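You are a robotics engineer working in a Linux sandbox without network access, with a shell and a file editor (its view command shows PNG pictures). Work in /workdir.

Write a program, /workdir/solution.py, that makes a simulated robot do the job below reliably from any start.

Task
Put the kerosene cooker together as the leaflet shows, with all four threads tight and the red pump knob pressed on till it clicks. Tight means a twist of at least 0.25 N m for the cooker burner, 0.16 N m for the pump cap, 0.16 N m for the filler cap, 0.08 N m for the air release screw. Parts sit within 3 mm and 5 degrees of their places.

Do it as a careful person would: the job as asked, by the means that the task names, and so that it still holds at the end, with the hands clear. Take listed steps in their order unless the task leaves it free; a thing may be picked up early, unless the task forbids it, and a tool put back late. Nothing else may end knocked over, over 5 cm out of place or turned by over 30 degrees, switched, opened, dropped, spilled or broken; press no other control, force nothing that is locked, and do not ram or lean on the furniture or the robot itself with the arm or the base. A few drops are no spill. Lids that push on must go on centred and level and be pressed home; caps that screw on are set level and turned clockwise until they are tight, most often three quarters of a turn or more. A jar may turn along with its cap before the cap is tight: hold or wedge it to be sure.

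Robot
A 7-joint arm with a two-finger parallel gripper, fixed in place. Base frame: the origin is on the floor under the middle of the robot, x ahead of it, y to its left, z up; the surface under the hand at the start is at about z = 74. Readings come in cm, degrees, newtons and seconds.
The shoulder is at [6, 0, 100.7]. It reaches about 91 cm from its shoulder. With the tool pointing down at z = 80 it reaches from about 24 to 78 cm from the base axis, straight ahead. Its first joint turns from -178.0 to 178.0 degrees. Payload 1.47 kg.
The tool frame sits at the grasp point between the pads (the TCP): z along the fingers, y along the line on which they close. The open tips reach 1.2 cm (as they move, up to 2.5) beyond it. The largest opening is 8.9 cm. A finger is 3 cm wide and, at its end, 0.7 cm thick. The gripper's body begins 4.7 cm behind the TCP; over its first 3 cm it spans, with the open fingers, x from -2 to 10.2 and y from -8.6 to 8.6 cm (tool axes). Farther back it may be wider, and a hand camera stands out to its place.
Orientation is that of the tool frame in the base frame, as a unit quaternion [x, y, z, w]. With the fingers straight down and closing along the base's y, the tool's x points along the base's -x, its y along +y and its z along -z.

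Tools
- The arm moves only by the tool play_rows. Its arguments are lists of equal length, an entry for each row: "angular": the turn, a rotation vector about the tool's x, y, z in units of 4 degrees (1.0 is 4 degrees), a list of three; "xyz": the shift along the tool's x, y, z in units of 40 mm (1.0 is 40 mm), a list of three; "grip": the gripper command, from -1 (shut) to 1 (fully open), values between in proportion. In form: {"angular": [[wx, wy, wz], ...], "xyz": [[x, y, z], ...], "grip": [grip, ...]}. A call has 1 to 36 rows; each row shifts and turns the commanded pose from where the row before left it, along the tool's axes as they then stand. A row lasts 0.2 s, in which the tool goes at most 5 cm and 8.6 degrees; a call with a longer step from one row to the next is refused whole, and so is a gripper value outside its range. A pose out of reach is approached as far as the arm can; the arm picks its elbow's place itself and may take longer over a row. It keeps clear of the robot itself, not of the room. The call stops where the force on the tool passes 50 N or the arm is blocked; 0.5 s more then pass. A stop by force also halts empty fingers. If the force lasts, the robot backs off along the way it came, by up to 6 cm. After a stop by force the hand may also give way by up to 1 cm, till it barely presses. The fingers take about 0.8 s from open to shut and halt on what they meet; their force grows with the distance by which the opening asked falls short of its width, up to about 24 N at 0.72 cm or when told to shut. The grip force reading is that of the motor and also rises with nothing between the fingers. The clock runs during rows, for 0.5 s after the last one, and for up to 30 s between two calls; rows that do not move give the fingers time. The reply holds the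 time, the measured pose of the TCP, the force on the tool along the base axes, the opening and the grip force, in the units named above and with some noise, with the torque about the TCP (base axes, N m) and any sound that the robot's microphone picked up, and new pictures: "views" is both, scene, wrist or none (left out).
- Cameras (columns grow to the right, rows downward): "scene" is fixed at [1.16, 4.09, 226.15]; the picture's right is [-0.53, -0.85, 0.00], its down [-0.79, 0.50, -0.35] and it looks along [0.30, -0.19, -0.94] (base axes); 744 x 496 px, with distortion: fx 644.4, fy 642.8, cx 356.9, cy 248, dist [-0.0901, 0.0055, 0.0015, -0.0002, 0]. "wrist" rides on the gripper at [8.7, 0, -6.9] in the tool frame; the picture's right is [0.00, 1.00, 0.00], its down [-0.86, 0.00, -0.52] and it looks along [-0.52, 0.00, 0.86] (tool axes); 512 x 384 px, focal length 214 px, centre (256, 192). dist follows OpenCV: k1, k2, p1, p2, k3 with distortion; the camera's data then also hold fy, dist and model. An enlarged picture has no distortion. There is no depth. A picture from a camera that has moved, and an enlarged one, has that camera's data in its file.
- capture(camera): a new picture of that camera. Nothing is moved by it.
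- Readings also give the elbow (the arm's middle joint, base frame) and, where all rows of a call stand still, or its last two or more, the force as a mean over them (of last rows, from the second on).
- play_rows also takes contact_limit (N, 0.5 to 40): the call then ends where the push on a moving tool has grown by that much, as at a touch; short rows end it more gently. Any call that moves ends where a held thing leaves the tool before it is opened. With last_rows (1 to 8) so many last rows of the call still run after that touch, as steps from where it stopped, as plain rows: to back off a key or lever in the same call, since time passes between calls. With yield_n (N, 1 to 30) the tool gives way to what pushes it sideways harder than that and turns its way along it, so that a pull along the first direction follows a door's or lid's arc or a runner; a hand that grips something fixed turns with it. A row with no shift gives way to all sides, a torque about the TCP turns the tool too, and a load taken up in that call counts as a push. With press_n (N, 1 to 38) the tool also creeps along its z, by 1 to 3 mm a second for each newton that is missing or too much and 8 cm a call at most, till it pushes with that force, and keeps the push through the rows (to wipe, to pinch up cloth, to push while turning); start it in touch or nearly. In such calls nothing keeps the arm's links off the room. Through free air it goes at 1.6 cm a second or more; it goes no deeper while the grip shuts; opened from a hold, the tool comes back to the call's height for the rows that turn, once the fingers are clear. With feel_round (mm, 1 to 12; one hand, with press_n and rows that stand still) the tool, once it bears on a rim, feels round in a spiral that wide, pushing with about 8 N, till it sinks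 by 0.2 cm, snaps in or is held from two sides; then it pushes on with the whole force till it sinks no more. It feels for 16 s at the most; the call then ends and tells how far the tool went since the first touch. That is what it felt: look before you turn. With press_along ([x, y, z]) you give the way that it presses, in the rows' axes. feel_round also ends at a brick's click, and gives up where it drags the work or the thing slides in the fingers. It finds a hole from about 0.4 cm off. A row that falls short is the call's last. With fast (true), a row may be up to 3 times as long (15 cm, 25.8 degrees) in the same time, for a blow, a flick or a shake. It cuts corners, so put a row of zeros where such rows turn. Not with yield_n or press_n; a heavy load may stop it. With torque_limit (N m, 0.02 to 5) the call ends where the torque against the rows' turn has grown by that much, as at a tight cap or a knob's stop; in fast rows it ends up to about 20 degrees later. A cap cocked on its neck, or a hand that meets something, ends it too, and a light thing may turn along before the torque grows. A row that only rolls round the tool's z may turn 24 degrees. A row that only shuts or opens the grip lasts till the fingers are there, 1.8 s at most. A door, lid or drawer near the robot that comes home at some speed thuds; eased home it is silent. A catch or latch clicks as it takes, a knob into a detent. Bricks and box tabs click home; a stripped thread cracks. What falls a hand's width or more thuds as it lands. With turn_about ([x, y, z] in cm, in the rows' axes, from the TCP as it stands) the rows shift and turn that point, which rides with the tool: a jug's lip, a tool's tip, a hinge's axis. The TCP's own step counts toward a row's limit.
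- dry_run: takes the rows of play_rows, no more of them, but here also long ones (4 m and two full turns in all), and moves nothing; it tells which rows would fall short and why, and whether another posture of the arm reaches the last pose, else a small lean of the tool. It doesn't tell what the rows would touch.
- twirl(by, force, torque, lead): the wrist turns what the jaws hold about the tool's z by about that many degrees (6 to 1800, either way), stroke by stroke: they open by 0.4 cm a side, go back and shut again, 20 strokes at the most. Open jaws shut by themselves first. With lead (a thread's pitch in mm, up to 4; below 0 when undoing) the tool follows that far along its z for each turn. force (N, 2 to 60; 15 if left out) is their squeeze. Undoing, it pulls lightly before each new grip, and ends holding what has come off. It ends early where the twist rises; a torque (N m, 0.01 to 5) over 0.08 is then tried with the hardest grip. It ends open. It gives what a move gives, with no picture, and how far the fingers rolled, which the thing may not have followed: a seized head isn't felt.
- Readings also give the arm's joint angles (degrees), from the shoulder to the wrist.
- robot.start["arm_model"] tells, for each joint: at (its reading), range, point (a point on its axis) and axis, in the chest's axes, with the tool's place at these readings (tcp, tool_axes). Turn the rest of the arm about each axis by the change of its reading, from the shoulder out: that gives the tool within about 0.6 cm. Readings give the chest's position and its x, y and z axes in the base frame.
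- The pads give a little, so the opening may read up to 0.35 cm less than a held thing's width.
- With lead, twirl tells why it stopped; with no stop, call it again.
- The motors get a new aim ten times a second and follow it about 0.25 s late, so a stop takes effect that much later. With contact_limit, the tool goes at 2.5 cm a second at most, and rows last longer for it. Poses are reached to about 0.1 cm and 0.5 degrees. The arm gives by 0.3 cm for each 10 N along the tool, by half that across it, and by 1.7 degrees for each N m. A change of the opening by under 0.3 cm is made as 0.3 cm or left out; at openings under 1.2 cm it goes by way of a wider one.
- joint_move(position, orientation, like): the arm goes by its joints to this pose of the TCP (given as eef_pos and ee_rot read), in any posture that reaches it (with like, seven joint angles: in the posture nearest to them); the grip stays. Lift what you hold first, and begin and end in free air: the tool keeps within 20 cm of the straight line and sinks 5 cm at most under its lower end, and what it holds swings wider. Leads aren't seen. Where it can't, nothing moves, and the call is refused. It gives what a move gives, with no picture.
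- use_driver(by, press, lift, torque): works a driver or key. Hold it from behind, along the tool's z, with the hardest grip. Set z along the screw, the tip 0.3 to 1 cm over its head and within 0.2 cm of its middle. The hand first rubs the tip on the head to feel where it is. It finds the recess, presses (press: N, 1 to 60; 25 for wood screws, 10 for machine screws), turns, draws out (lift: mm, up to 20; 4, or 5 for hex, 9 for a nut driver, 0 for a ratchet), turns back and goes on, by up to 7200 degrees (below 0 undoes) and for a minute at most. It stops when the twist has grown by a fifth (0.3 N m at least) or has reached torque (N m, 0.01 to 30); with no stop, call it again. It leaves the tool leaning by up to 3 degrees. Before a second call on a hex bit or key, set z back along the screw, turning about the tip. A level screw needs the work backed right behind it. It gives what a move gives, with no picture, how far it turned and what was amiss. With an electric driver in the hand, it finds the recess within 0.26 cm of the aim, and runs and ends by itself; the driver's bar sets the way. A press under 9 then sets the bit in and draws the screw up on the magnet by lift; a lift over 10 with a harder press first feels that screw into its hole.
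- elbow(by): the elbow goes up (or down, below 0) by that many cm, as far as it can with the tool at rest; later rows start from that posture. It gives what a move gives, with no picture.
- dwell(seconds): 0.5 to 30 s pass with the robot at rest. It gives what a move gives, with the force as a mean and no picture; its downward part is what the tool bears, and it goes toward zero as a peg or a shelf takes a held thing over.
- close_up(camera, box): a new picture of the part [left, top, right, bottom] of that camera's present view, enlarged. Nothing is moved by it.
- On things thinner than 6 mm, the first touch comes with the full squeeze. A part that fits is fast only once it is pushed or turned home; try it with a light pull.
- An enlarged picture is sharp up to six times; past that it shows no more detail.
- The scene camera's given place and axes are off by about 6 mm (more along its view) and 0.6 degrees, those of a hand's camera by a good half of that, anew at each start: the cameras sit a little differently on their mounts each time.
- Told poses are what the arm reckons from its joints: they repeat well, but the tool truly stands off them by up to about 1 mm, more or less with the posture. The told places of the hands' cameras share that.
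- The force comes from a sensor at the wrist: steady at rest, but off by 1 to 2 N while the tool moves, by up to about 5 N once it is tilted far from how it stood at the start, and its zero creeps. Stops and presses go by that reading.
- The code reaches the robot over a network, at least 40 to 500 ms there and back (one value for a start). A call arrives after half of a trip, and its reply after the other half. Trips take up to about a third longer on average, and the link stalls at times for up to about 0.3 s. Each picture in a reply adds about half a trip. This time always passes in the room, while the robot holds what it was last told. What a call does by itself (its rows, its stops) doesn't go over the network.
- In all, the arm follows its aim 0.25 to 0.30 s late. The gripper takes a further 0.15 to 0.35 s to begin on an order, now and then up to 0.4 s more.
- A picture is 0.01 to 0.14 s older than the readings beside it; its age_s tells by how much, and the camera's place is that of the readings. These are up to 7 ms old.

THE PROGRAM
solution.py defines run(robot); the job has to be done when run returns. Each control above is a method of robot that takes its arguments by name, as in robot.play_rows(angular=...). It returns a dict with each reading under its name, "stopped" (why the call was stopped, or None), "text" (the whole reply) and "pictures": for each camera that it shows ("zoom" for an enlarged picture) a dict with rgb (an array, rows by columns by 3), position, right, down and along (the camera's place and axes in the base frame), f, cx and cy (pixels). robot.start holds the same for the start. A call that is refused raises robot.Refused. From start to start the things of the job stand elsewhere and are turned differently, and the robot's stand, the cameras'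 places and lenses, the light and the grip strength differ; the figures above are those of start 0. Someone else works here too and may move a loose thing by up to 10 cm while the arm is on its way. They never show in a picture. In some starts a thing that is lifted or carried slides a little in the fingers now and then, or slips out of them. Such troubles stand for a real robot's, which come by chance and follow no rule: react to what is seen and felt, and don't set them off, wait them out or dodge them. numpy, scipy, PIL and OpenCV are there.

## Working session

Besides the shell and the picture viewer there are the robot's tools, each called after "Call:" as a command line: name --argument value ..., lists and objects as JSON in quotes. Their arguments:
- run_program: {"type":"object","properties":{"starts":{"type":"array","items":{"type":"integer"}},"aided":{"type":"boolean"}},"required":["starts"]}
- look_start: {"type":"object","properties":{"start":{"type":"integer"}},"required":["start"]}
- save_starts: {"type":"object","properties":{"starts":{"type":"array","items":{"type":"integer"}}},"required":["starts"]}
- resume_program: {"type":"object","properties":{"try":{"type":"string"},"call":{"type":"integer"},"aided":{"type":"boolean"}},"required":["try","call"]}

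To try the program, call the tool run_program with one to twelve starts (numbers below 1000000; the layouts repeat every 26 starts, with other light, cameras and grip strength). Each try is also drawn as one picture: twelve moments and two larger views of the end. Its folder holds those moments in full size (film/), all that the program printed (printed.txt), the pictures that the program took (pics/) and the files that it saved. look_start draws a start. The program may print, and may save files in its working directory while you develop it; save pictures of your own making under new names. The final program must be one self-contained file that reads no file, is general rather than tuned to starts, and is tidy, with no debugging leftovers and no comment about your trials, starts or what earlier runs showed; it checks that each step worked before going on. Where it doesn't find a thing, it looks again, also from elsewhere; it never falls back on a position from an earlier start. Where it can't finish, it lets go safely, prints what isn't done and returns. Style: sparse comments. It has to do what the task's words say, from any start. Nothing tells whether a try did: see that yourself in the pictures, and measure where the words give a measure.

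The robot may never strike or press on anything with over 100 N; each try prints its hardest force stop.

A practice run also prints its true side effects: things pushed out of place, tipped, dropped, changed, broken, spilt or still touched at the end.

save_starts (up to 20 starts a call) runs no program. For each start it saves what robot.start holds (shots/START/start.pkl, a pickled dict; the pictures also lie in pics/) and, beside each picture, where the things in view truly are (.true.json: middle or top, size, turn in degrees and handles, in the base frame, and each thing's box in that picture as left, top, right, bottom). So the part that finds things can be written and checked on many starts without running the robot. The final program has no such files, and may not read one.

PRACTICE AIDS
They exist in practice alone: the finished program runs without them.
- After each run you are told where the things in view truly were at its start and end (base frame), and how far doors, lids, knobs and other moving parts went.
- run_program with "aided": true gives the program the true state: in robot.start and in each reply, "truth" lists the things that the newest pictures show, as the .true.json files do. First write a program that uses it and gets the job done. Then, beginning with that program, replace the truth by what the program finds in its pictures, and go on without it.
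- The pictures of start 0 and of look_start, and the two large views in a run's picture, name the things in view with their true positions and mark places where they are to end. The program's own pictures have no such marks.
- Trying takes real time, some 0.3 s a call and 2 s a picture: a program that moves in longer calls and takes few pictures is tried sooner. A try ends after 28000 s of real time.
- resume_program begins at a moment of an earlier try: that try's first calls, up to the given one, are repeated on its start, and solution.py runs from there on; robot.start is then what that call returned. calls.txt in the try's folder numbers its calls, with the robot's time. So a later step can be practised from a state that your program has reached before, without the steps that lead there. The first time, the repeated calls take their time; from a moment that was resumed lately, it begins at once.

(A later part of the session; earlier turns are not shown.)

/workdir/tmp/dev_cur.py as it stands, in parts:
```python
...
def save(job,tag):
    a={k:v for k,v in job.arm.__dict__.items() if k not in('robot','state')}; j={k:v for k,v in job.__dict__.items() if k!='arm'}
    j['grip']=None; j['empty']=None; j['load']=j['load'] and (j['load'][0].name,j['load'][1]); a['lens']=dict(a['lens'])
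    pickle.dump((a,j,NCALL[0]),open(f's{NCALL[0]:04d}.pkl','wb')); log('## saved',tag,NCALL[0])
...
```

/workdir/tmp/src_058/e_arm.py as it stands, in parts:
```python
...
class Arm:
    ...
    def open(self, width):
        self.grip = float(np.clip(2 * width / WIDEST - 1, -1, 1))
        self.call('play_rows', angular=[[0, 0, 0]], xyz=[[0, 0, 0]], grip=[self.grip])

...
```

Call:
run_program --starts '[156,157,158,159,160,161,162,163]'

```text
start 156: the program ran to its end; ended at 1339 s after 755 calls; force stops 0; side effects: none; picture: runs/060_start156/film.png
truly, at the start (base frame, cm): kerosene cooker body middle [40.1, -34.7, 80.1], turned -46.0 degrees; spirit cup middle [58.6, -2.3, 74.7], turned 133.0 degrees; inner burner cap middle [56.5, 9.6, 75.2], turned 145.0 degrees; outer burner cap middle [88.5, -1.8, 75.6], turned 103.0 degrees; wind ring middle [76.3, 13.3, 75.3], turned 55.0 degrees; cooker leg middle [72.6, -3.7, 81.6], turned -116.0 degrees; cooker leg middle [70.3, -8.5, 81.6], turned -116.0 degrees; cooker leg middle [67.9, -13.3, 81.6], turned -116.0 degrees; cooker leg middle [65.6, -18.1, 81.6], turned -116.0 degrees; pan support middle [28.5, -66.9, 75.0], turned 156.0 degrees; pump plunger middle [15.8, -34.3, 79.5], turned -151.0 degrees; cooker burner middle [45.8, -17.9, 76.9], turned 29.0 degrees; pump cap middle [23.7, -41.8, 74.7], turned 23.0 degrees; pump knob middle [17.6, -50.4, 75.0], turned -27.0 degrees; filler cap middle [29.4, -18.5, 74.8], turned -126.0 degrees; air release screw middle [10.3, -50.8, 74.7], turned 44.0 degrees
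truly, at the end (base frame, cm): kerosene cooker body middle [40.1, -34.7, 80.1], turned -46.0 degrees; spirit cup middle [35.5, -29.8, 79.9], turned 86.0 degrees; outer burner cap middle [35.5, -29.8, 85.7], turned 57.0 degrees; wind ring middle [35.5, -29.9, 85.1], turned -6.0 degrees; cooker leg middle [46.1, -30.0, 82.2], turned -151.0 degrees; cooker leg middle [35.2, -40.4, 82.2], turned -165.0 degrees; cooker leg middle [35.7, -19.2, 82.2], turned -136.0 degrees; cooker leg middle [24.8, -29.6, 82.2], turned -166.0 degrees; pan support middle [35.5, -29.8, 89.0], turned -136.0 degrees; cooker burner middle [35.4, -29.8, 82.4], turned -2.0 degrees; pump cap middle [51.7, -38.1, 86.0], turned 40.0 degrees; pump knob middle [51.7, -38.1, 89.7], turned -2.0 degrees; filler cap middle [47.1, -42.5, 85.9], turned -48.0 degrees; air release screw middle [42.6, -46.8, 86.5], turned -131.0 degrees; leaflet middle [64.0, -51.8, 87.3], turned -140.0 degrees; wooden leg holder middle [69.1, -10.9, 75.8], turned -116.0 degrees
The cooker is put together.

start 157: the program ran to its end; ended at 1342 s after 736 calls; force stops 0; side effects: none; picture: runs/060_start157/film.png
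truly, at the start (base frame, cm): kerosene cooker body middle [68.4, -3.7, 80.1], turned -72.0 degrees; spirit cup middle [47.8, -4.6, 74.7], turned -156.0 degrees; inner burner cap middle [50.1, 17.2, 75.2], turned 4.0 degrees; outer burner cap middle [84.3, 25.6, 75.6], turned -160.0 degrees; wind ring middle [47.3, 42.5, 75.3], turned -120.0 degrees; cooker leg middle [61.7, 34.5, 81.6], turned -80.0 degrees; cooker leg middle [62.6, 29.2, 81.6], turned -80.0 degrees; cooker leg middle [63.5, 23.9, 81.6], turned -80.0 degrees; cooker leg middle [64.3, 18.7, 81.6], turned -80.0 degrees; pan support middle [68.3, -33.0, 75.0], turned -83.0 degrees; pump plunger middle [48.4, -29.2, 79.5], turned -102.0 degrees; cooker burner middle [47.3, 4.5, 76.9], turned -155.0 degrees; pump cap middle [49.6, -46.9, 74.7], turned 13.0 degrees; pump knob middle [48.2, -12.9, 75.0], turned -160.0 degrees; filler cap middle [70.9, -51.3, 74.8], turned 133.0 degrees; air release screw middle [46.7, -19.0, 74.7], turned -161.0 degrees
truly, at the end (base frame, cm): kerosene cooker body middle [65.5, -3.0, 80.1], turned -77.0 degrees; spirit cup middle [64.0, 3.5, 79.9], turned 157.0 degrees; outer burner cap middle [63.9, 3.5, 85.7], turned -176.0 degrees; wind ring middle [64.0, 3.5, 85.1], turned -166.0 degrees; cooker leg middle [73.0, -2.0, 82.2], turned -106.0 degrees; cooker leg middle [58.4, -5.5, 82.2], turned -107.0 degrees; cooker leg middle [69.5, 12.6, 82.2], turned -92.0 degrees; cooker leg middle [54.9, 9.1, 82.2], turned -92.0 degrees; pan support middle [64.0, 3.6, 89.0], turned -76.0 degrees; cooker burner middle [63.9, 3.5, 82.4], turned -174.0 degrees; pump cap middle [73.8, -11.8, 86.0], turned 48.0 degrees; pump knob middle [73.8, -11.7, 89.7], turned -146.0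 degrees; filler cap middle [67.5, -13.3, 85.9], turned 167.0 degrees; air release screw middle [61.5, -14.7, 86.5], turned -101.0 degrees; leaflet middle [96.3, -11.4, 87.3], turned -92.0 degrees; wooden plunger holder middle [48.4, -29.2, 76.0], turned -102.0 degrees
inner cap: the inner cap is not where it was
The cooker is put together.

start 158: the program ran to its end; ended at 1692 s after 856 calls; force stops 0; side effects: none; picture: runs/060_start158/film.png
truly, at the start (base frame, cm): kerosene cooker body middle [49.7, 31.4, 80.1], turned -52.0 degrees; spirit cup middle [27.5, 41.8, 74.7], turned -62.0 degrees; inner burner cap middle [8.4, 42.3, 75.2], turned -25.0 degrees; outer burner cap middle [1.1, 49.9, 75.6], turned -114.0 degrees; wind ring middle [35.8, 19.6, 75.3], turned -54.0 degrees; cooker leg middle [30.5, 66.5, 81.6], turned -64.0 degrees; cooker leg middle [32.7, 61.7, 81.6], turned -64.0 degrees; cooker leg middle [35.1, 56.9, 81.6], turned -64.0 degrees; cooker leg middle [37.4, 52.1, 81.6], turned -64.0 degrees; pan support middle [80.7, 12.5, 75.0], turned -129.0 degrees; pump plunger middle [58.9, 2.2, 79.5], turned -23.0 degrees; cooker burner middle [26.0, 29.3, 76.9], turned 17.0 degrees; pump cap middle [46.7, 10.5, 74.7], turned 17.0 degrees; pump knob middle [50.9, -3.5, 75.0], turned 123.0 degrees; filler cap middle [70.3, -1.3, 74.8], turned -63.0 degrees; air release screw middle [66.4, -6.1, 74.7], turned 145.0 degrees
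truly, at the end (base frame, cm): kerosene cooker body middle [49.5, 31.4, 80.1], turned -52.0 degrees; spirit cup middle [45.3, 36.7, 79.9], turned -68.0 degrees; outer burner cap middle [45.3, 36.7, 85.7], turned -166.0 degrees; wind ring middle [45.3, 36.7, 85.1], turned -46.0 degrees; cooker leg middle [55.8, 35.4, 82.2], turned -98.0 degrees; cooker leg middle [44.0, 26.1, 82.2], turned -98.0 degrees; cooker leg middle [46.6, 47.2, 82.2], turned -67.0 degrees; cooker leg middle [34.8, 37.9, 82.2], turned -67.0 degrees; pan support middle [45.3, 36.7, 89.0], turned -142.0 degrees; pump plunger middle [60.6, 26.9, 84.9], turned -11.0 degrees; cooker burner middle [45.3, 36.7, 82.4], turned -25.0 degrees; pump cap middle [60.7, 26.9, 86.0], turned 35.0 degrees; pump knob middle [60.6, 26.9, 89.7], turned 146.0 degrees; filler cap middle [55.6, 22.9, 85.9], turned -39.0 degrees; air release screw middle [50.8, 19.1, 86.5], turned -62.0 degrees; leaflet middle [65.3, 57.6, 87.3], turned -45.0 degrees
inner cap: the inner cap is not where it was
pan support: the pan support is not where it was
plunger: the plunger is not where it was
plunger: the plunger is not where it was
The cooker is put together.

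start 159: the program ran to its end; ended at 1507 s after 782 calls; force stops 0; side effects: none; picture: runs/060_start159/film.png
truly, at the start (base frame, cm): kerosene cooker body middle [32.1, 37.1, 80.1], turned -48.0 degrees; spirit cup middle [20.5, 77.1, 74.7], turned -135.0 degrees; inner burner cap middle [5.5, 50.9, 75.2], turned 144.0 degrees; outer burner cap middle [35.1, 67.1, 75.6], turned -82.0 degrees; wind ring middle [14.5, 53.9, 75.3], turned -4.0 degrees; cooker leg middle [14.8, 70.7, 81.6], turned -45.0 degrees; cooker leg middle [18.6, 67.0, 81.6], turned -45.0 degrees; cooker leg middle [22.4, 63.1, 81.6], turned -45.0 degrees; cooker leg middle [26.2, 59.4, 81.6], turned -45.0 degrees; pan support middle [62.2, 23.4, 75.0], turned -126.0 degrees; pump plunger middle [52.0, 11.7, 79.5], turned -50.0 degrees; cooker burner middle [8.1, 64.8, 76.9], turned 40.0 degrees; pump cap middle [49.0, 42.0, 74.7], turned -127.0 degrees; pump knob middle [65.1, 7.4, 75.0], turned 130.0 degrees; filler cap middle [55.9, 3.8, 74.8], turned -119.0 degrees; air release screw middle [62.8, -3.7, 74.7], turned -36.0 degrees
truly, at the end (base frame, cm): kerosene cooker body middle [31.9, 37.0, 80.1], turned -47.0 degrees; spirit cup middle [27.3, 41.9, 79.9], turned 178.0 degrees; outer burner cap middle [27.3, 42.0, 85.7], turned -90.0 degrees; wind ring middle [27.3, 41.9, 85.1], turned -36.0 degrees; cooker leg middle [37.9, 41.6, 82.2], turned -90.0 degrees; cooker leg middle [26.9, 31.4, 82.2], turned -63.0 degrees; cooker leg middle [27.7, 52.6, 82.2], turned -48.0 degrees; cooker leg middle [16.7, 42.4, 82.2], turned -48.0 degrees; pan support middle [27.3, 41.9, 89.0], turned -137.0 degrees; pump plunger middle [43.4, 33.4, 84.9],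 turned -18.0 degrees; cooker burner middle [27.3, 42.0, 82.4], turned -10.0 degrees; pump cap middle [43.4, 33.4, 86.0], turned -88.0 degrees; pump knob middle [43.4, 33.4, 89.7], turned 173.0 degrees; filler cap middle [38.7, 29.1, 85.9], turned -67.0 degrees; air release screw middle [34.2, 24.9, 86.5], turned -48.0 degrees; wooden plunger holder middle [52.0, 11.7, 76.0], turned -50.0 degrees
outer cap: the outer cap is not where it was
pan support: the pan support is not where it was
The cooker is put together.

start 160: the program ran to its end; ended at 1453 s after 741 calls; force stops 0; side effects: none; picture: runs/060_start160/film.png
truly, at the start (base frame, cm): kerosene cooker body middle [49.1, -1.7, 80.1], turned -85.0 degrees; spirit cup middle [51.7, 44.7, 74.7], turned 56.0 degrees; inner burner cap middle [30.2, 31.3, 75.2], turned -7.0 degrees; outer burner cap middle [33.8, -3.0, 75.6], turned -61.0 degrees; wind ring middle [38.3, 31.7, 75.3], turned -106.0 degrees; cooker leg middle [49.4, 36.1, 81.6], turned -92.0 degrees; cooker leg middle [49.2, 30.8, 81.6], turned -92.0 degrees; cooker leg middle [49.0, 25.4, 81.6], turned -92.0 degrees; cooker leg middle [48.8, 20.1, 81.6], turned -92.0 degrees; pan support middle [54.6, -35.5, 75.0], turned 178.0 degrees; pump plunger middle [39.8, -25.6, 79.5], turned -123.0 degrees; cooker burner middle [63.7, 37.2, 76.9], turned 97.0 degrees; pump cap middle [28.8, -21.5, 74.7], turned 158.0 degrees; pump knob middle [32.5, -43.6, 75.0], turned -6.0 degrees; filler cap middle [40.1, -55.8, 74.8], turned 152.0 degrees; air release screw middle [38.3, -36.2, 74.7], turned -90.0 degrees
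truly, at the end (base frame, cm): kerosene cooker body middle [49.1, -1.7, 80.1], turned -85.0 degrees; spirit cup middle [48.6, 5.0, 79.9], turned 16.0 degrees; outer burner cap middle [48.6, 5.1, 85.7], turned -56.0 degrees; wind ring middle [48.5, 5.0, 85.1], turned -146.0 degrees; cooker leg middle [56.6, -1.8, 82.2], turned -131.0 degrees; cooker leg middle [41.6, -3.0, 82.2], turned -145.0 degrees; cooker leg middle [55.3, 13.1, 82.2], turned -100.0 degrees; cooker leg middle [40.4, 11.9, 82.2], turned -101.0 degrees; pan support middle [48.5, 5.1, 89.0], turned -175.0 degrees; pump plunger middle [55.9, -11.6, 84.9], turned -101.0 degrees; cooker burner middle [48.5, 5.0, 82.4], turned 54.0 degrees; pump cap middle [55.9, -11.6, 86.0], turned -163.0 degrees; pump knob middle [55.9, -11.6, 89.7], turned 43.0 degrees; filler cap middle [49.5, -12.1, 85.9], turned -151.0 degrees; air release screw middle [43.3, -12.6, 86.5], turned -109.0 degrees; leaflet middle [82.0, -10.3, 87.3], turned -94.0 degrees
spirit cup: the spirit cup is not where it was
The cooker is put together.

start 161: the program ran to its end; ended at 1327 s after 700 calls; force stops 0; side effects: none; picture: runs/060_start161/film.png
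truly, at the start (base frame, cm): kerosene cooker body middle [40.5, 46.4, 80.1], turned 133.0 degrees; spirit cup middle [22.0, 31.1, 74.7], turned -17.0 degrees; inner burner cap middle [2.1, 71.2, 75.2], turned 36.0 degrees; outer burner cap middle [0.2, 52.0, 75.6], turned 107.0 degrees; wind ring middle [8.5, 47.8, 75.3], turned -133.0 degrees; cooker leg middle [6.8, 67.0, 81.6], turned -26.0 degrees; cooker leg middle [11.6, 64.7, 81.6], turned -26.0 degrees; cooker leg middle [16.5, 62.4, 81.6], turned -26.0 degrees; cooker leg middle [21.2, 60.1, 81.6], turned -26.0 degrees; pan support middle [63.7, 29.3, 75.0], turned -57.0 degrees; pump plunger middle [34.9, 18.1, 79.5], turned -20.0 degrees; cooker burner middle [20.3, 73.5, 76.9], turned 152.0 degrees; pump cap middle [40.2, 26.4, 74.7], turned -61.0 degrees; pump knob middle [49.3, 8.0, 75.0], turned -54.0 degrees; filler cap middle [26.4, 39.2, 74.8], turned -38.0 degrees; air release screw middle [50.2, 16.7, 74.7], turned -83.0 degrees
truly, at the end (base frame, cm): kerosene cooker body middle [40.5, 46.3, 80.1], turned 133.0 degrees; spirit cup middle [45.2, 41.5, 79.9], turned -34.0 degrees; outer burner cap middle [45.2, 41.4, 85.7], turned 60.0 degrees; wind ring middle [45.1, 41.4, 85.1], turned -180.0 degrees; cooker leg middle [34.6, 41.7, 82.2], turned -62.0 degrees; cooker leg middle [45.5, 52.0, 82.2], turned -47.0 degrees; cooker leg middle [44.8, 30.8, 82.2], turned -62.0 degrees; cooker leg middle [55.8, 41.1, 82.2], turned -62.0 degrees; pan support middle [45.2, 41.5, 89.0], turned -47.0 degrees; pump plunger middle [29.0, 49.8, 84.9], turned 13.0 degrees; cooker burner middle [45.2, 41.4, 82.4], turned 104.0 degrees; pump cap middle [29.0, 49.8, 86.0], turned 5.0 degrees; pump knob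 middle [29.0, 49.8, 89.7], turned -11.0 degrees; filler cap middle [33.7, 54.2, 85.9], turned 175.0 degrees; air release screw middle [38.2, 58.5, 86.5], turned -32.0 degrees; wooden leg holder middle [14.0, 63.5, 75.8], turned -26.0 degrees
The cooker is put together.

start 162: the program ran to its end; ended at 1322 s after 707 calls; force stops 0; side effects: none; picture: runs/060_start162/film.png
truly, at the start (base frame, cm): kerosene cooker body middle [48.2, -8.2, 80.1], turned -78.0 degrees; spirit cup middle [30.6, -4.4, 74.7], turned -174.0 degrees; inner burner cap middle [60.7, 29.0, 75.2], turned 59.0 degrees; outer burner cap middle [61.2, 14.3, 75.6], turned 53.0 degrees; wind ring middle [39.6, 17.5, 75.3], turned 73.0 degrees; cooker leg middle [50.8, 32.2, 81.6], turned -98.0 degrees; cooker leg middle [50.0, 26.9, 81.6], turned -98.0 degrees; cooker leg middle [49.2, 21.6, 81.6], turned -98.0 degrees; cooker leg middle [48.4, 16.3, 81.6], turned -98.0 degrees; pan support middle [53.4, -48.8, 75.0], turned 11.0 degrees; pump plunger middle [34.5, -38.4, 79.5], turned -85.0 degrees; cooker burner middle [39.8, 36.2, 76.9], turned -2.0 degrees; pump cap middle [30.1, -22.0, 74.7], turned 47.0 degrees; pump knob middle [43.7, -33.7, 75.0], turned 3.0 degrees; filler cap middle [33.8, -31.1, 74.8], turned -36.0 degrees; air release screw middle [29.5, -45.2, 74.7], turned -132.0 degrees
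truly, at the end (base frame, cm): kerosene cooker body middle [48.2, -8.1, 80.1], turned -78.0 degrees; spirit cup middle [46.8, -1.5, 79.9], turned -161.0 degrees; outer burner cap middle [46.8, -1.6, 85.7], turned 36.0 degrees; wind ring middle [46.7, -1.5, 85.1], turned 115.0 degrees; cooker leg middle [55.7, -7.3, 82.2], turned -138.0 degrees; cooker leg middle [41.0, -10.4, 82.2], turned -153.0 degrees; cooker leg middle [52.5, 7.4, 82.2], turned -107.0 degrees; cooker leg middle [37.8, 4.2, 82.2], turned -107.0 degrees; pan support middle [46.7, -1.5, 89.0], turned 103.0 degrees; pump plunger middle [56.2, -17.1, 84.9], turned -48.0 degrees; cooker burner middle [46.8, -1.5, 82.4], turned -66.0 degrees; pump cap middle [56.3, -17.1, 86.0], turned 80.0 degrees; pump knob middle [56.2, -17.1, 89.7], turned 30.0 degrees; filler cap middle [50.0, -18.4, 85.9], turned 28.0 degrees; air release screw middle [43.9, -19.7, 86.5], turned -123.0 degrees; leaflet middle [79.8, -6.4, 87.3], turned -79.0 degrees
The cooker is put together.

start 163: the program ran to its end; ended at 1478 s after 720 calls; force stops 0; side effects: none; picture: runs/060_start163/film.png
truly, at the start (base frame, cm): kerosene cooker body middle [48.1, 37.3, 80.1], turned -153.0 degrees; spirit cup middle [40.6, 76.7, 74.7], turned -152.0 degrees; inner burner cap middle [48.1, 65.1, 75.2], turned 15.0 degrees; outer burner cap middle [11.8, 55.0, 75.6], turned 84.0 degrees; wind ring middle [25.8, 45.5, 75.3], turned -19.0 degrees; cooker leg middle [20.4, 67.3, 81.6], turned -36.0 degrees; cooker leg middle [24.7, 64.2, 81.6], turned -36.0 degrees; cooker leg middle [29.1, 61.0, 81.6], turned -36.0 degrees; cooker leg middle [33.4, 57.9, 81.6], turned -36.0 degrees; pan support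 middle [84.9, 10.3, 75.0], turned -122.0 degrees; pump plunger middle [60.4, 11.5, 79.5], turned -54.0 degrees; cooker burner middle [8.2, 62.9, 76.9], turned -161.0 degrees; pump cap middle [69.2, 27.4, 74.7], turned -70.0 degrees; pump knob middle [69.9, 1.6, 75.0], turned -98.0 degrees; filler cap middle [53.9, 16.7, 74.8], turned 48.0 degrees; air release screw middle [61.8, 23.5, 74.7], turned -43.0 degrees
truly, at the end (base frame, cm): kerosene cooker body middle [48.1, 37.3, 80.1], turned -153.0 degrees; spirit cup middle [54.1, 40.4, 79.9], turned -170.0 degrees; outer burner cap middle [54.1, 40.4, 85.7], turned 36.0 degrees; wind ring middle [54.1, 40.3, 85.1], turned -52.0 degrees; cooker leg middle [50.8, 30.2, 82.2], turned -93.0 degrees; cooker leg middle [44.0, 43.6, 82.2], turned -63.0 degrees; cooker leg middle [57.4, 50.4, 82.2], turned -63.0 degrees; pan support middle [54.1, 40.3, 89.0], turned -63.0 degrees; pump plunger middle [41.4, 27.2, 84.9], turned -18.0 degrees; cooker burner middle [54.1, 40.3, 82.4], turned 127.0 degrees; pump cap middle [41.4, 27.2, 86.0], turned -52.0 degrees; pump knob middle [41.4, 27.2, 89.7], turned -57.0 degrees; filler cap middle [38.6, 32.9, 85.9], turned 157.0 degrees; air release screw middle [35.8, 38.5, 86.5], turned -27.0 degrees; wooden plunger holder middle [60.4, 11.5, 76.0], turned -54.0 degrees
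burner: the burner is not where it was
The cooker is put together.
```

```bash
cd /workdir; ls runs/060_start163 runs/060_start163/film; cat runs/060_start163/printed.txt; cp solution.py tmp/final_060.py
```

```text
runs/060_start163:
calls.txt
film
film.png
pics
printed.txt
solution.py

runs/060_start163/film:
00_0s.png
01_69s.png
02_129s.png
03_196s.png
04_274s.png
05_389s.png
06_480s.png
07_663s.png
08_822s.png
09_1124s.png
10_1317s.png
11_1478s.png
burner: the burner is not where it was
The cooker is put together.
```

View /workdir/runs/060_start163/film.png

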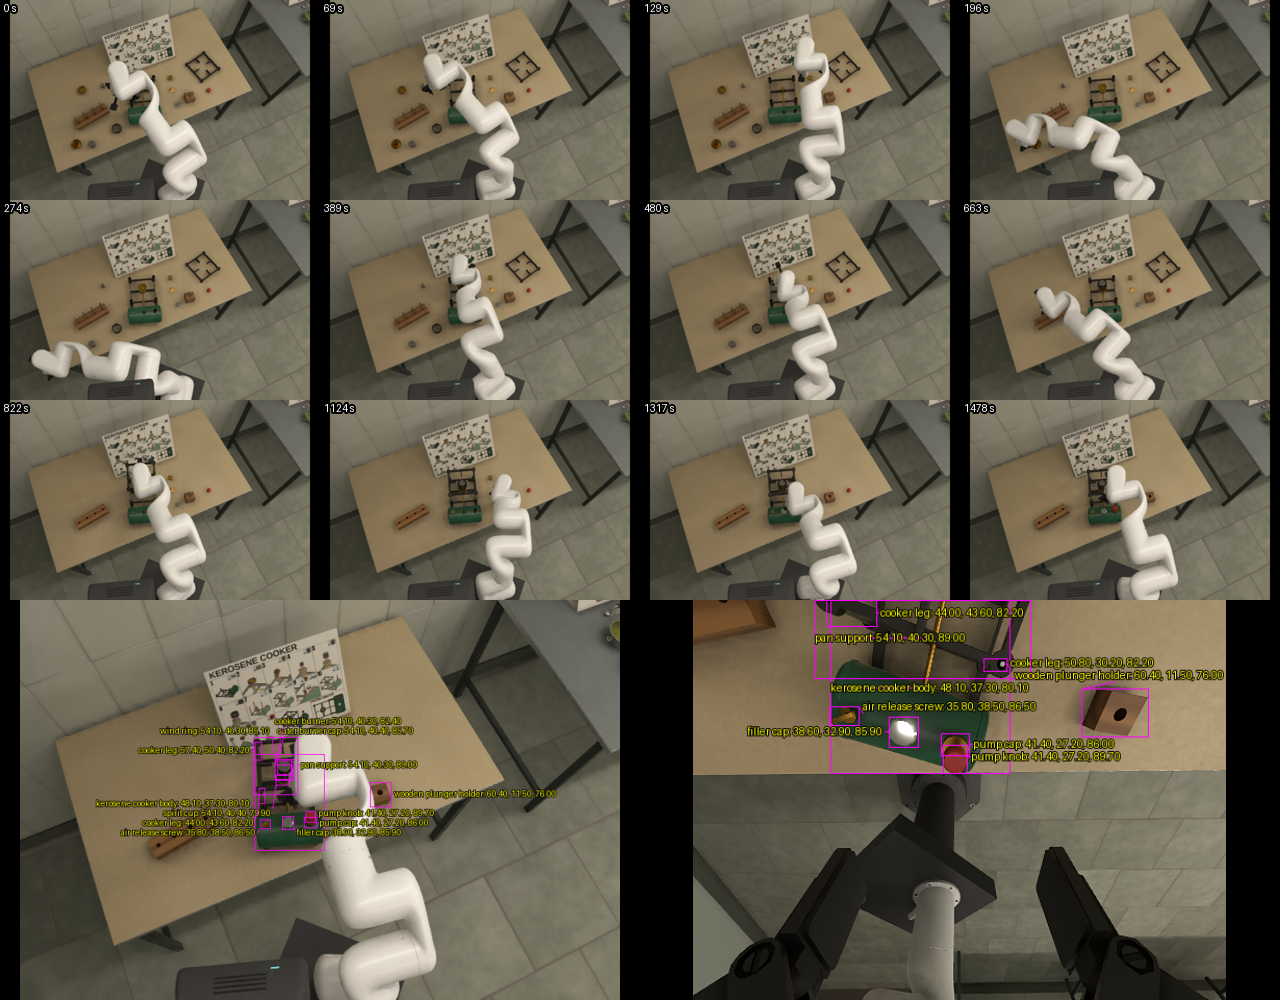

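```bash
cd /workdir && head -5 runs/060_start163/calls.txt | cut -c1-300; grep -c . runs/060_start163/calls.txt; grep -n "torque" runs/060_start163/calls.txt | head -3 | cut -c1-300; tail -12 runs/060_start163/calls.txt | cut -c1-200; python3 - <<'E'
from PIL import Image
im=Image.open('runs/060_start163/film/09_1124s.png'); print(im.size)
im=im.crop((290,130,450,320)).resize((640,760),Image.LANCZOS); im.save('tmp/v163.png')
E
```

```text
1 5.5 s play_rows
2 6.8 s dwell
3 7.1 s close_up
4 7.6 s close_up
5 8.0 s close_up
720
709 1458.6 s play_rows
710 1459.9 s dwell
711 1463.2 s play_rows
712 1466.0 s play_rows
713 1467.9 s play_rows
714 1469.5 s play_rows
715 1470.9 s play_rows
716 1472.3 s dwell
717 1472.5 s close_up
718 1474.9 s play_rows
719 1476.8 s play_rows
720 1478.2 s play_rows
(640, 400)
```

View /workdir/tmp/v163.png

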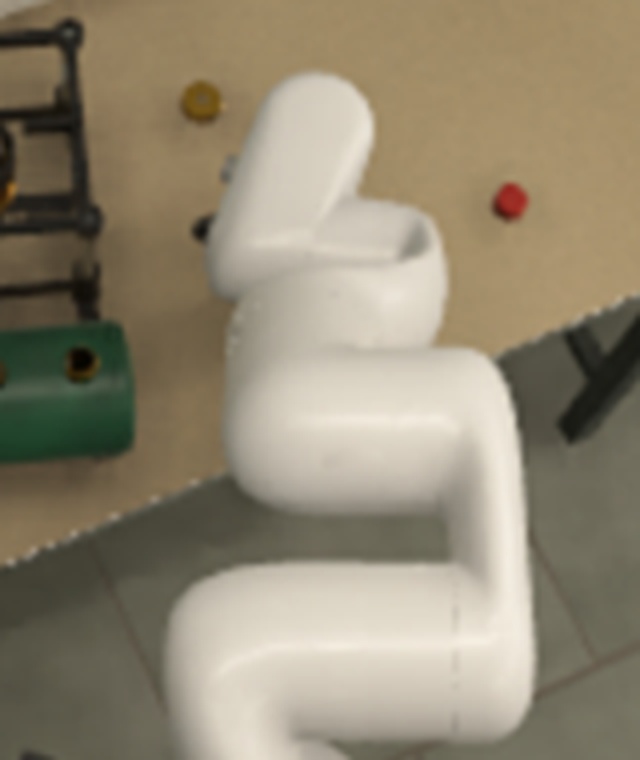

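Call:
run_program --starts '[164,165,166,167,168,169,170,171]'

```text
start 164: the program ran to its end; ended at 1243 s after 681 calls; force stops 0; side effects: none; picture: runs/061_start164/film.png
truly, at the start (base frame, cm): kerosene cooker body middle [49.2, -5.4, 80.1], turned -88.0 degrees; spirit cup middle [30.8, 1.8, 74.7], turned -61.0 degrees; inner burner cap middle [30.5, 8.7, 75.2], turned 21.0 degrees; outer burner cap middle [32.1, 27.2, 75.6], turned -93.0 degrees; wind ring middle [35.2, 18.2, 75.3], turned 23.0 degrees; cooker leg middle [61.5, 31.3, 81.6], turned -86.0 degrees; cooker leg middle [61.9, 26.0, 81.6], turned -86.0 degrees; cooker leg middle [62.3, 20.7, 81.6], turned -86.0 degrees; cooker leg middle [62.7, 15.4, 81.6], turned -86.0 degrees; pan support middle [53.3, -46.4, 75.0], turned 168.0 degrees; pump plunger middle [35.7, -27.5, 79.5], turned -113.0 degrees; cooker burner middle [39.7, 39.2, 76.9], turned 145.0 degrees; pump cap middle [29.8, -15.7, 74.7], turned -118.0 degrees; pump knob middle [35.0, -53.9, 75.0], turned -22.0 degrees; filler cap middle [31.0, -40.0, 74.8], turned 4.0 degrees; air release screw middle [46.6, -32.5, 74.7], turned 151.0 degrees
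truly, at the end (base frame, cm): kerosene cooker body middle [49.2, -5.3, 80.1], turned -88.0 degrees; spirit cup middle [49.0, 1.4, 79.9], turned -59.0 degrees; outer burner cap middle [49.1, 1.3, 85.7], turned -137.0 degrees; wind ring middle [49.1, 1.4, 85.1], turned -5.0 degrees; cooker leg middle [56.7, -5.8, 82.2], turned -134.0 degrees; cooker leg middle [41.8, -6.3, 82.2], turned -118.0 degrees; cooker leg middle [56.3, 9.1, 82.2], turned -88.0 degrees; cooker leg middle [41.3, 8.6, 82.2], turned -88.0 degrees; pan support middle [49.0, 1.4, 89.0], turned -178.0 degrees; cooker burner middle [49.0, 1.4, 82.4], turned 86.0 degrees; pump cap middle [55.6, -15.6, 86.0], turned -79.0 degrees; pump knob middle [55.5, -15.6, 89.7], turned 24.0 degrees; filler cap middle [49.2, -15.8, 85.9], turned 58.0 degrees; air release screw middle [43.0, -16.0, 86.5], turned -113.0 degrees; leaflet middle [79.4, -6.0, 87.3], turned -93.0 degrees; wooden plunger holder middle [35.7, -27.4, 76.0], turned -113.0 degrees
The cooker is put together.

start 165: the program ran to its end; ended at 1338 s after 770 calls; force stops 0; side effects: none; picture: runs/061_start165/film.png
truly, at the start (base frame, cm): kerosene cooker body middle [34.4, 46.4, 80.1], turned -35.0 degrees; spirit cup middle [-9.4, 63.8, 74.7], turned 150.0 degrees; inner burner cap middle [12.3, 42.5, 75.2], turned -149.0 degrees; outer burner cap middle [-1.1, 54.7, 75.6], turned 158.0 degrees; wind ring middle [5.1, 47.4, 75.3], turned -157.0 degrees; cooker leg middle [7.2, 72.3, 81.6], turned -16.0 degrees; cooker leg middle [12.3, 70.8, 81.6], turned -16.0 degrees; cooker leg middle [17.4, 69.3, 81.6], turned -16.0 degrees; cooker leg middle [22.5, 67.8, 81.6], turned -16.0 degrees; pan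 support middle [56.4, 23.8, 75.0], turned 123.0 degrees; pump plunger middle [40.6, 15.4, 79.5], turned -34.0 degrees; cooker burner middle [17.5, 39.0, 76.9], turned 135.0 degrees; pump cap middle [53.8, 7.0, 74.7], turned 147.0 degrees; pump knob middle [29.5, 19.6, 75.0], turned -68.0 degrees; filler cap middle [24.2, 25.2, 74.8], turned 35.0 degrees; air release screw middle [47.4, 5.6, 74.7], turned -160.0 degrees
truly, at the end (base frame, cm): kerosene cooker body middle [34.3, 46.3, 80.1], turned -34.0 degrees; spirit cup middle [28.8, 50.1, 79.9], turned 116.0 degrees; outer burner cap middle [28.8, 50.2, 85.7], turned 139.0 degrees; wind ring middle [28.7, 50.1, 85.1], turned -177.0 degrees; cooker leg middle [39.2, 52.1, 82.2], turned -50.0 degrees; cooker leg middle [30.7, 39.7, 82.2], turned -50.0 degrees; cooker leg middle [26.8, 60.6, 82.2], turned -20.0 degrees; cooker leg middle [18.3, 48.2, 82.2], turned -20.0 degrees; pan support middle [28.8, 50.2, 89.0], turned 146.0 degrees; pump plunger middle [46.4, 45.4, 84.9], turned -5.0 degrees; cooker burner middle [28.8, 50.1, 82.4], turned 114.0 degrees; pump cap middle [46.4, 45.4, 86.0], turned -166.0 degrees; pump knob middle [46.4, 45.4, 89.7], turned -57.0 degrees; filler cap middle [42.7, 40.1, 85.9], turned 32.0 degrees; air release screw middle [39.2, 35.0, 86.5], turned -50.0 degrees; leaflet middle [65.0, 61.1, 87.3], turned -49.0 degrees
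pump cap: the pump cap is not where it was
The cooker is put together.

start 166: the program ran to its end; ended at 1330 s after 746 calls; force stops 0; side effects: none; picture: runs/061_start166/film.png
truly, at the start (base frame, cm): kerosene cooker body middle [42.0, 43.9, 80.1], turned -42.0 degrees; spirit cup middle [21.3, 53.6, 74.7], turned 133.0 degrees; inner burner cap middle [3.6, 53.6, 75.2], turned 56.0 degrees; outer burner cap middle [11.9, 46.9, 75.6], turned 18.0 degrees; wind ring middle [29.8, 31.3, 75.3], turned -48.0 degrees; cooker leg middle [4.4, 71.3, 81.6], turned -38.0 degrees; cooker leg middle [8.5, 68.1, 81.6], turned -38.0 degrees; cooker leg middle [12.8, 64.7, 81.6], turned -38.0 degrees; cooker leg middle [16.9, 61.4, 81.6], turned -38.0 degrees; pan support middle [68.8, 22.0, 75.0], turned 26.0 degrees; pump plunger middle [49.9, 14.5, 79.5], turned -79.0 degrees; cooker burner middle [23.1, 69.7, 76.9], turned -164.0 degrees; pump cap middle [55.0, 4.1, 74.7], turned 140.0 degrees; pump knob middle [34.1, 12.1, 75.0], turned 7.0 degrees; filler cap middle [34.5, 21.6, 74.8], turned 53.0 degrees; air release screw middle [40.0, 16.0, 74.7], turned 128.0 degrees
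truly, at the end (base frame, cm): kerosene cooker body middle [42.0, 43.9, 80.1], turned -42.0 degrees; spirit cup middle [37.0, 48.4, 79.9], turned 106.0 degrees; outer burner cap middle [36.9, 48.5, 85.7], turned -9.0 degrees; wind ring middle [37.0, 48.4, 85.1], turned -44.0 degrees; cooker leg middle [47.5, 49.0, 82.2], turned -87.0 degrees; cooker leg middle [37.5, 37.8, 82.2], turned -72.0 degrees; cooker leg middle [36.3, 59.0, 82.2], turned -57.0 degrees; cooker leg middle [26.3, 47.8, 82.2], turned -57.0 degrees; pan support middle [37.0, 48.4, 89.0], turned 48.0 degrees; pump plunger middle [53.8, 41.4, 84.9], turned -43.0 degrees; cooker burner middle [36.9, 48.4, 82.4], turned 167.0 degrees; pump cap middle [53.7, 41.5, 86.0], turned 177.0 degrees; pump knob middle [53.8, 41.4, 89.7], turned 25.0 degrees; filler cap middle [49.5, 36.7, 85.9], turned 91.0 degrees; air release screw middle [45.4, 32.0, 86.5], turned -57.0 degrees; leaflet middle [53.5, 67.8, 87.3], turned -45.0 degrees
The cooker is put together.

start 167: the program ran to its end; ended at 1021 s after 765 calls; force stops 0; side effects: none; picture: runs/061_start167/film.png
truly, at the start (base frame, cm): kerosene cooker body middle [44.9, 43.1, 80.1], turned -55.0 degrees; spirit cup middle [40.8, 22.5, 74.7], turned 69.0 degrees; inner burner cap middle [18.2, 52.9, 75.2], turned -119.0 degrees; outer burner cap middle [11.8, 62.8, 75.6], turned -85.0 degrees; wind ring middle [24.9, 72.1, 75.3], turned -27.0 degrees; cooker leg middle [13.5, 72.1, 81.6], turned -45.0 degrees; cooker leg middle [17.3, 68.4, 81.6], turned -45.0 degrees; cooker leg middle [21.1, 64.5, 81.6], turned -45.0 degrees; cooker leg middle [24.8, 60.8, 81.6], turned -45.0 degrees; pan support middle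 [67.4, 18.7, 75.0], turned 138.0 degrees; pump plunger middle [52.5, 10.7, 79.5], turned -28.0 degrees; cooker burner middle [2.5, 58.3, 76.9], turned 168.0 degrees; pump cap middle [57.6, -1.6, 74.7], turned 28.0 degrees; pump knob middle [48.0, 17.5, 75.0], turned -20.0 degrees; filler cap middle [49.5, 2.8, 74.8], turned -81.0 degrees; air release screw middle [70.3, 3.1, 74.7], turned 3.0 degrees
truly, at the end (base frame, cm): kerosene cooker body middle [44.7, 43.1, 80.1], turned -55.0 degrees; spirit cup middle [40.8, 48.6, 79.9], turned 102.0 degrees; outer burner cap middle [40.8, 48.6, 85.7], turned -140.0 degrees; wind ring middle [40.8, 48.6, 85.1], turned -67.0 degrees; cooker leg middle [13.5, 72.1, 81.6], turned -45.0 degrees; cooker leg middle [17.3, 68.4, 81.6], turned -45.0 degrees; cooker leg middle [42.8, 74.8, 74.6], turned 83.0 degrees; cooker leg middle [30.3, 50.4, 82.2], turned -55.0 degrees; pan support middle [67.4, 18.7, 75.0], turned 138.0 degrees; cooker burner middle [40.8, 48.6, 82.4], turned 110.0 degrees; pump cap middle [57.6, -1.6, 74.7], turned 28.0 degrees; pump knob middle [48.0, 17.5, 75.0], turned -20.0 degrees
leg 2: the leg 2 is not where it was
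leg 2: the leg 2 seems to be out of reach
leg 2: the leg 2 seems to be out of reach
leg 2: not found: leg 2
leg 2: the leg 2 seems to be out of reach
leg 2: the leg 2 is not where it was
leg 2: not found: leg 2
leg 2: the leg 2 is not where it was
Stopped: the leg 2 is not where it was. Not fitted: leg 2, leg 3, leg 4, pan support, air screw, filler cap, plunger, pump cap, knob.

start 168: the program ran to its end; ended at 1267 s after 744 calls; force stops 0; side effects: none; picture: runs/061_start168/film.png
truly, at the start (base frame, cm): kerosene cooker body middle [53.4, -8.1, 80.1], turned -101.0 degrees; spirit cup middle [38.7, 45.3, 74.7], turned -130.0 degrees; inner burner cap middle [36.2, 9.9, 75.2], turned -141.0 degrees; outer burner cap middle [57.2, 32.8, 75.6], turned -159.0 degrees; wind ring middle [37.9, 20.9, 75.3], turned -104.0 degrees; cooker leg middle [50.2, 31.0, 81.6], turned -91.0 degrees; cooker leg middle [50.1, 25.7, 81.6], turned -91.0 degrees; cooker leg middle [50.1, 20.3, 81.6], turned -91.0 degrees; cooker leg middle [50.0, 15.0, 81.6], turned -91.0 degrees; pan support middle [61.8, -42.3, 75.0], turned -82.0 degrees; pump plunger middle [46.1, -31.0, 79.5], turned -111.0 degrees; cooker burner middle [59.4, 15.4, 76.9], turned 87.0 degrees; pump cap middle [42.2, -49.6, 74.7], turned 12.0 degrees; pump knob middle [32.6, -34.0, 75.0], turned 23.0 degrees; filler cap middle [37.7, -29.8, 74.8], turned -92.0 degrees; air release screw middle [30.5, -21.6, 74.7], turned 115.0 degrees
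truly, at the end (base frame, cm): kerosene cooker body middle [53.4, -8.1, 80.1], turned -101.0 degrees; spirit cup middle [54.6, -1.5, 79.9], turned 174.0 degrees; outer burner cap middle [54.7, -1.5, 85.7], turned 40.0 degrees; wind ring middle [54.6, -1.5, 85.1], turned -145.0 degrees; cooker leg middle [60.6, -10.2, 82.2], turned -131.0 degrees; cooker leg middle [45.8, -7.4, 82.2], turned -131.0 degrees; cooker leg middle [63.4, 4.5, 82.2], turned -116.0 degrees; cooker leg middle [48.7, 7.3, 82.2], turned -101.0 degrees; pan support middle [54.6, -1.5, 89.0], turned -11.0 degrees; pump plunger middle [57.3, -19.5, 84.9], turned -101.0 degrees; cooker burner middle [54.6, -1.5, 82.4], turned 59.0 degrees; pump cap middle [57.3, -19.5, 86.0], turned 53.0 degrees; pump knob middle [57.3, -19.5, 89.7], turned 42.0 degrees; filler cap middle [51.0, -18.3, 85.9], turned -71.0 degrees; air release screw middle [44.9, -17.1, 86.5], turned -109.0 degrees; wooden plunger holder middle [46.1, -31.0, 76.0], turned -111.0 degrees
The cooker is put together.

start 169: the program ran to its end; ended at 1898 s after 890 calls; force stops 0; side effects: none; picture: runs/061_start169/film.png
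truly, at the start (base frame, cm): kerosene cooker body middle [41.4, -29.1, 80.1], turned -45.0 degrees; spirit cup middle [31.6, -9.1, 74.7], turned -136.0 degrees; inner burner cap middle [53.9, -14.1, 75.2], turned 17.0 degrees; outer burner cap middle [87.8, -3.6, 75.6], turned -106.0 degrees; wind ring middle [43.8, -5.0, 75.3], turned -172.0 degrees; cooker leg middle [73.1, -2.1, 81.6], turned -113.0 degrees; cooker leg middle [71.0, -7.0, 81.6], turned -113.0 degrees; cooker leg middle [68.8, -12.0, 81.6], turned -113.0 degrees; cooker leg middle [66.7, -16.8, 81.6], turned -113.0 degrees; pan support middle [18.8, -62.7, 75.0], turned -139.0 degrees; pump plunger middle [21.6, -38.0, 79.5], turned -159.0 degrees; cooker burner middle [60.5, 6.7, 76.9], turned -107.0 degrees; pump cap middle [16.5, -44.0, 74.7], turned 119.0 degrees; pump knob middle [11.9, -33.9, 75.0], turned 152.0 degrees; filler cap middle [5.0, -44.8, 74.8], turned -97.0 degrees; air release screw middle [27.4, -48.3, 74.7], turned -147.0 degrees
truly, at the end (base frame, cm): kerosene cooker body middle [41.4, -29.1, 80.1], turned -45.0 degrees; spirit cup middle [36.7, -24.4, 79.9], turned -166.0 degrees; outer burner cap middle [36.7, -24.2, 85.7], turned -150.0 degrees; wind ring middle [36.6, -24.3, 85.1], turned 159.0 degrees; cooker leg middle [52.3, -27.8, 75.3], turned -60.0 degrees; cooker leg middle [36.6, -34.9, 82.2], turned -151.0 degrees; cooker leg middle [36.6, -13.7, 82.2], turned -134.0 degrees; cooker leg middle [47.2, -24.3, 82.2], turned -131.0 degrees; pan support middle [36.6, -24.3, 89.0], turned -135.0 degrees; pump plunger middle [53.0, -32.3, 84.9], turned -120.0 degrees; cooker burner middle [36.6, -24.3, 82.4], turned -170.0 degrees; pump cap middle [53.0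, -32.3, 86.0], turned -150.0 degrees; pump knob middle [53.0, -32.3, 89.7], turned -163.0 degrees; filler cap middle [48.5, -36.8, 85.9], turned 29.0 degrees; air release screw middle [44.1, -41.2, 86.5], turned -132.0 degrees; leaflet middle [69.2, -46.2, 87.3], turned -133.0 degrees
leg 4: the leg 4 is not where it was
leg 4: the leg 4 is not where it was
pump cap: the pump cap is not where it was
pump cap: the pump cap is not where it was
The cooker is put together.

start 170: the program ran to its end; ended at 1481 s after 761 calls; force stops 0; side effects: none; picture: runs/061_start170/film.png
truly, at the start (base frame, cm): kerosene cooker body middle [39.5, 40.9, 80.1], turned -133.0 degrees; spirit cup middle [13.8, 39.2, 74.7], turned -106.0 degrees; inner burner cap middle [34.5, 58.2, 75.2], turned 148.0 degrees; outer burner cap middle [3.0, 57.1, 75.6], turned 27.0 degrees; wind ring middle [6.3, 68.0, 75.3], turned -124.0 degrees; cooker leg middle [16.2, 61.3, 81.6], turned -51.0 degrees; cooker leg middle [19.6, 57.2, 81.6], turned -51.0 degrees; cooker leg middle [23.0, 53.0, 81.6], turned -51.0 degrees; cooker leg middle [26.3, 48.9, 81.6], turned -51.0 degrees; pan support middle [60.7, 18.9, 75.0], turned -24.0 degrees; pump plunger middle [47.0, 8.4, 79.5], turned -38.0 degrees; cooker burner middle [22.2, 28.5, 76.9], turned -31.0 degrees; pump cap middle [50.6, 1.6, 74.7], turned 89.0 degrees; pump knob middle [32.8, 18.1, 75.0], turned 132.0 degrees; filler cap middle [35.1, 13.2, 74.8], turned 145.0 degrees; air release screw middle [65.1, -13.7, 74.7], turned 84.0 degrees
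truly, at the end (base frame, cm): kerosene cooker body middle [39.5, 40.9, 80.1], turned -133.0 degrees; outer burner cap middle [44.1, 45.9, 85.7], turned -16.0 degrees; wind ring middle [44.1, 45.8, 85.1], turned -166.0 degrees; cooker leg middle [44.5, 35.2, 82.2], turned -88.0 degrees; cooker leg middle [33.5, 45.4, 82.2], turned -58.0 degrees; cooker leg middle [54.7, 46.2, 82.2], turned -72.0 degrees; pan support middle [44.1, 45.8, 89.0], turned 47.0 degrees; pump cap middle [36.8, 29.2, 86.0], turned 134.0 degrees; pump knob middle [36.8, 29.2, 89.7], turned 165.0 degrees; filler cap middle [32.1, 33.5, 85.9], turned -40.0 degrees; air release screw middle [27.6, 37.7, 86.5], turned -24.0 degrees; wooden plunger holder middle [47.0, 8.4, 76.0], turned -38.0 degrees; wooden leg holder middle [21.3, 55.1, 75.8], turned -51.0 degrees
pump cap: the pump cap is not where it was
The cooker is put together.

start 171: the program ran to its end; ended at 1767 s after 805 calls; force stops 0; side effects: none; picture: runs/061_start171/film.png
truly, at the start (base frame, cm): kerosene cooker body middle [39.0, 41.6, 80.1], turned 131.0 degrees; spirit cup middle [23.5, 28.7, 74.7], turned -117.0 degrees; inner burner cap middle [14.4, 37.7, 75.2], turned 108.0 degrees; outer burner cap middle [8.2, 47.8, 75.6], turned 61.0 degrees; wind ring middle [-5.9, 57.5, 75.3], turned 169.0 degrees; cooker leg middle [7.8, 65.7, 81.6], turned -47.0 degrees; cooker leg middle [11.4, 61.8, 81.6], turned -47.0 degrees; cooker leg middle [15.1, 57.9, 81.6], turned -47.0 degrees; cooker leg middle [18.7, 54.0, 81.6], turned -47.0 degrees; pan support middle [65.3, 17.8, 75.0], turned 150.0 degrees; pump plunger middle [34.7, 15.7, 79.5], turned -42.0 degrees; cooker burner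 middle [27.6, 65.7, 76.9], turned -114.0 degrees; pump cap middle [29.8, 21.4, 74.7], turned -12.0 degrees; pump knob middle [53.7, 28.8, 75.0], turned -108.0 degrees; filler cap middle [48.1, 3.9, 74.8], turned 130.0 degrees; air release screw middle [66.7, -0.2, 74.7], turned -155.0 degrees
truly, at the end (base frame, cm): kerosene cooker body middle [39.0, 41.5, 80.1], turned 130.0 degrees; spirit cup middle [43.4, 36.4, 79.9], turned -139.0 degrees; outer burner cap middle [43.4, 36.3, 85.7], turned 12.0 degrees; wind ring middle [43.3, 36.3, 85.1], turned 101.0 degrees; cooker leg middle [32.8, 37.2, 82.2], turned -79.0 degrees; cooker leg middle [44.2, 46.9, 82.2], turned -79.0 degrees; cooker leg middle [42.6, 25.7, 82.2], turned -94.0 degrees; cooker leg middle [54.0, 35.5, 82.2], turned -79.0 degrees; pan support middle [43.4, 36.4, 89.0], turned 131.0 degrees; cooker burner middle [43.4, 36.3, 82.4], turned -166.0 degrees; pump cap middle [27.7, 45.5, 86.0], turned 75.0 degrees; pump knob middle [27.7, 45.5, 89.7], turned -82.0 degrees; filler cap middle [32.5, 49.7, 85.9], turned -170.0 degrees; air release screw middle [37.3, 53.7, 86.5], turned -34.0 degrees; wooden leg holder middle [13.2, 59.8, 75.8], turned -47.0 degrees; leaflet middle [55.1, 63.4, 87.3], turned -51.0 degrees
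outer cap: the outer cap is not where it was
The cooker is put together.
```

```bash
cd /workdir && cat > tmp/ends.py <<'E'
import sys,glob
from PIL import Image, ImageDraw
ds=sorted(glob.glob('/workdir/runs/%s_start*'%sys.argv[1]))
W,H=480,300
out=Image.new('RGB',(W*3,H*((len(ds)+2)//3)))
for i,d in enumerate(ds):
    f=sorted(glob.glob(d+'/film/*.png'))[-1]
    im=Image.open(f).convert('RGB').resize((W,H),Image.LANCZOS)
    ImageDraw.Draw(im).text((4,4),d.split('_')[-1],fill=(255,255,0))
    out.paste(im,(W*(i%3),H*(i//3)))
out.save('/workdir/tmp/ends.png')
E
python3 tmp/ends.py 060
```

```text
(no output)
```

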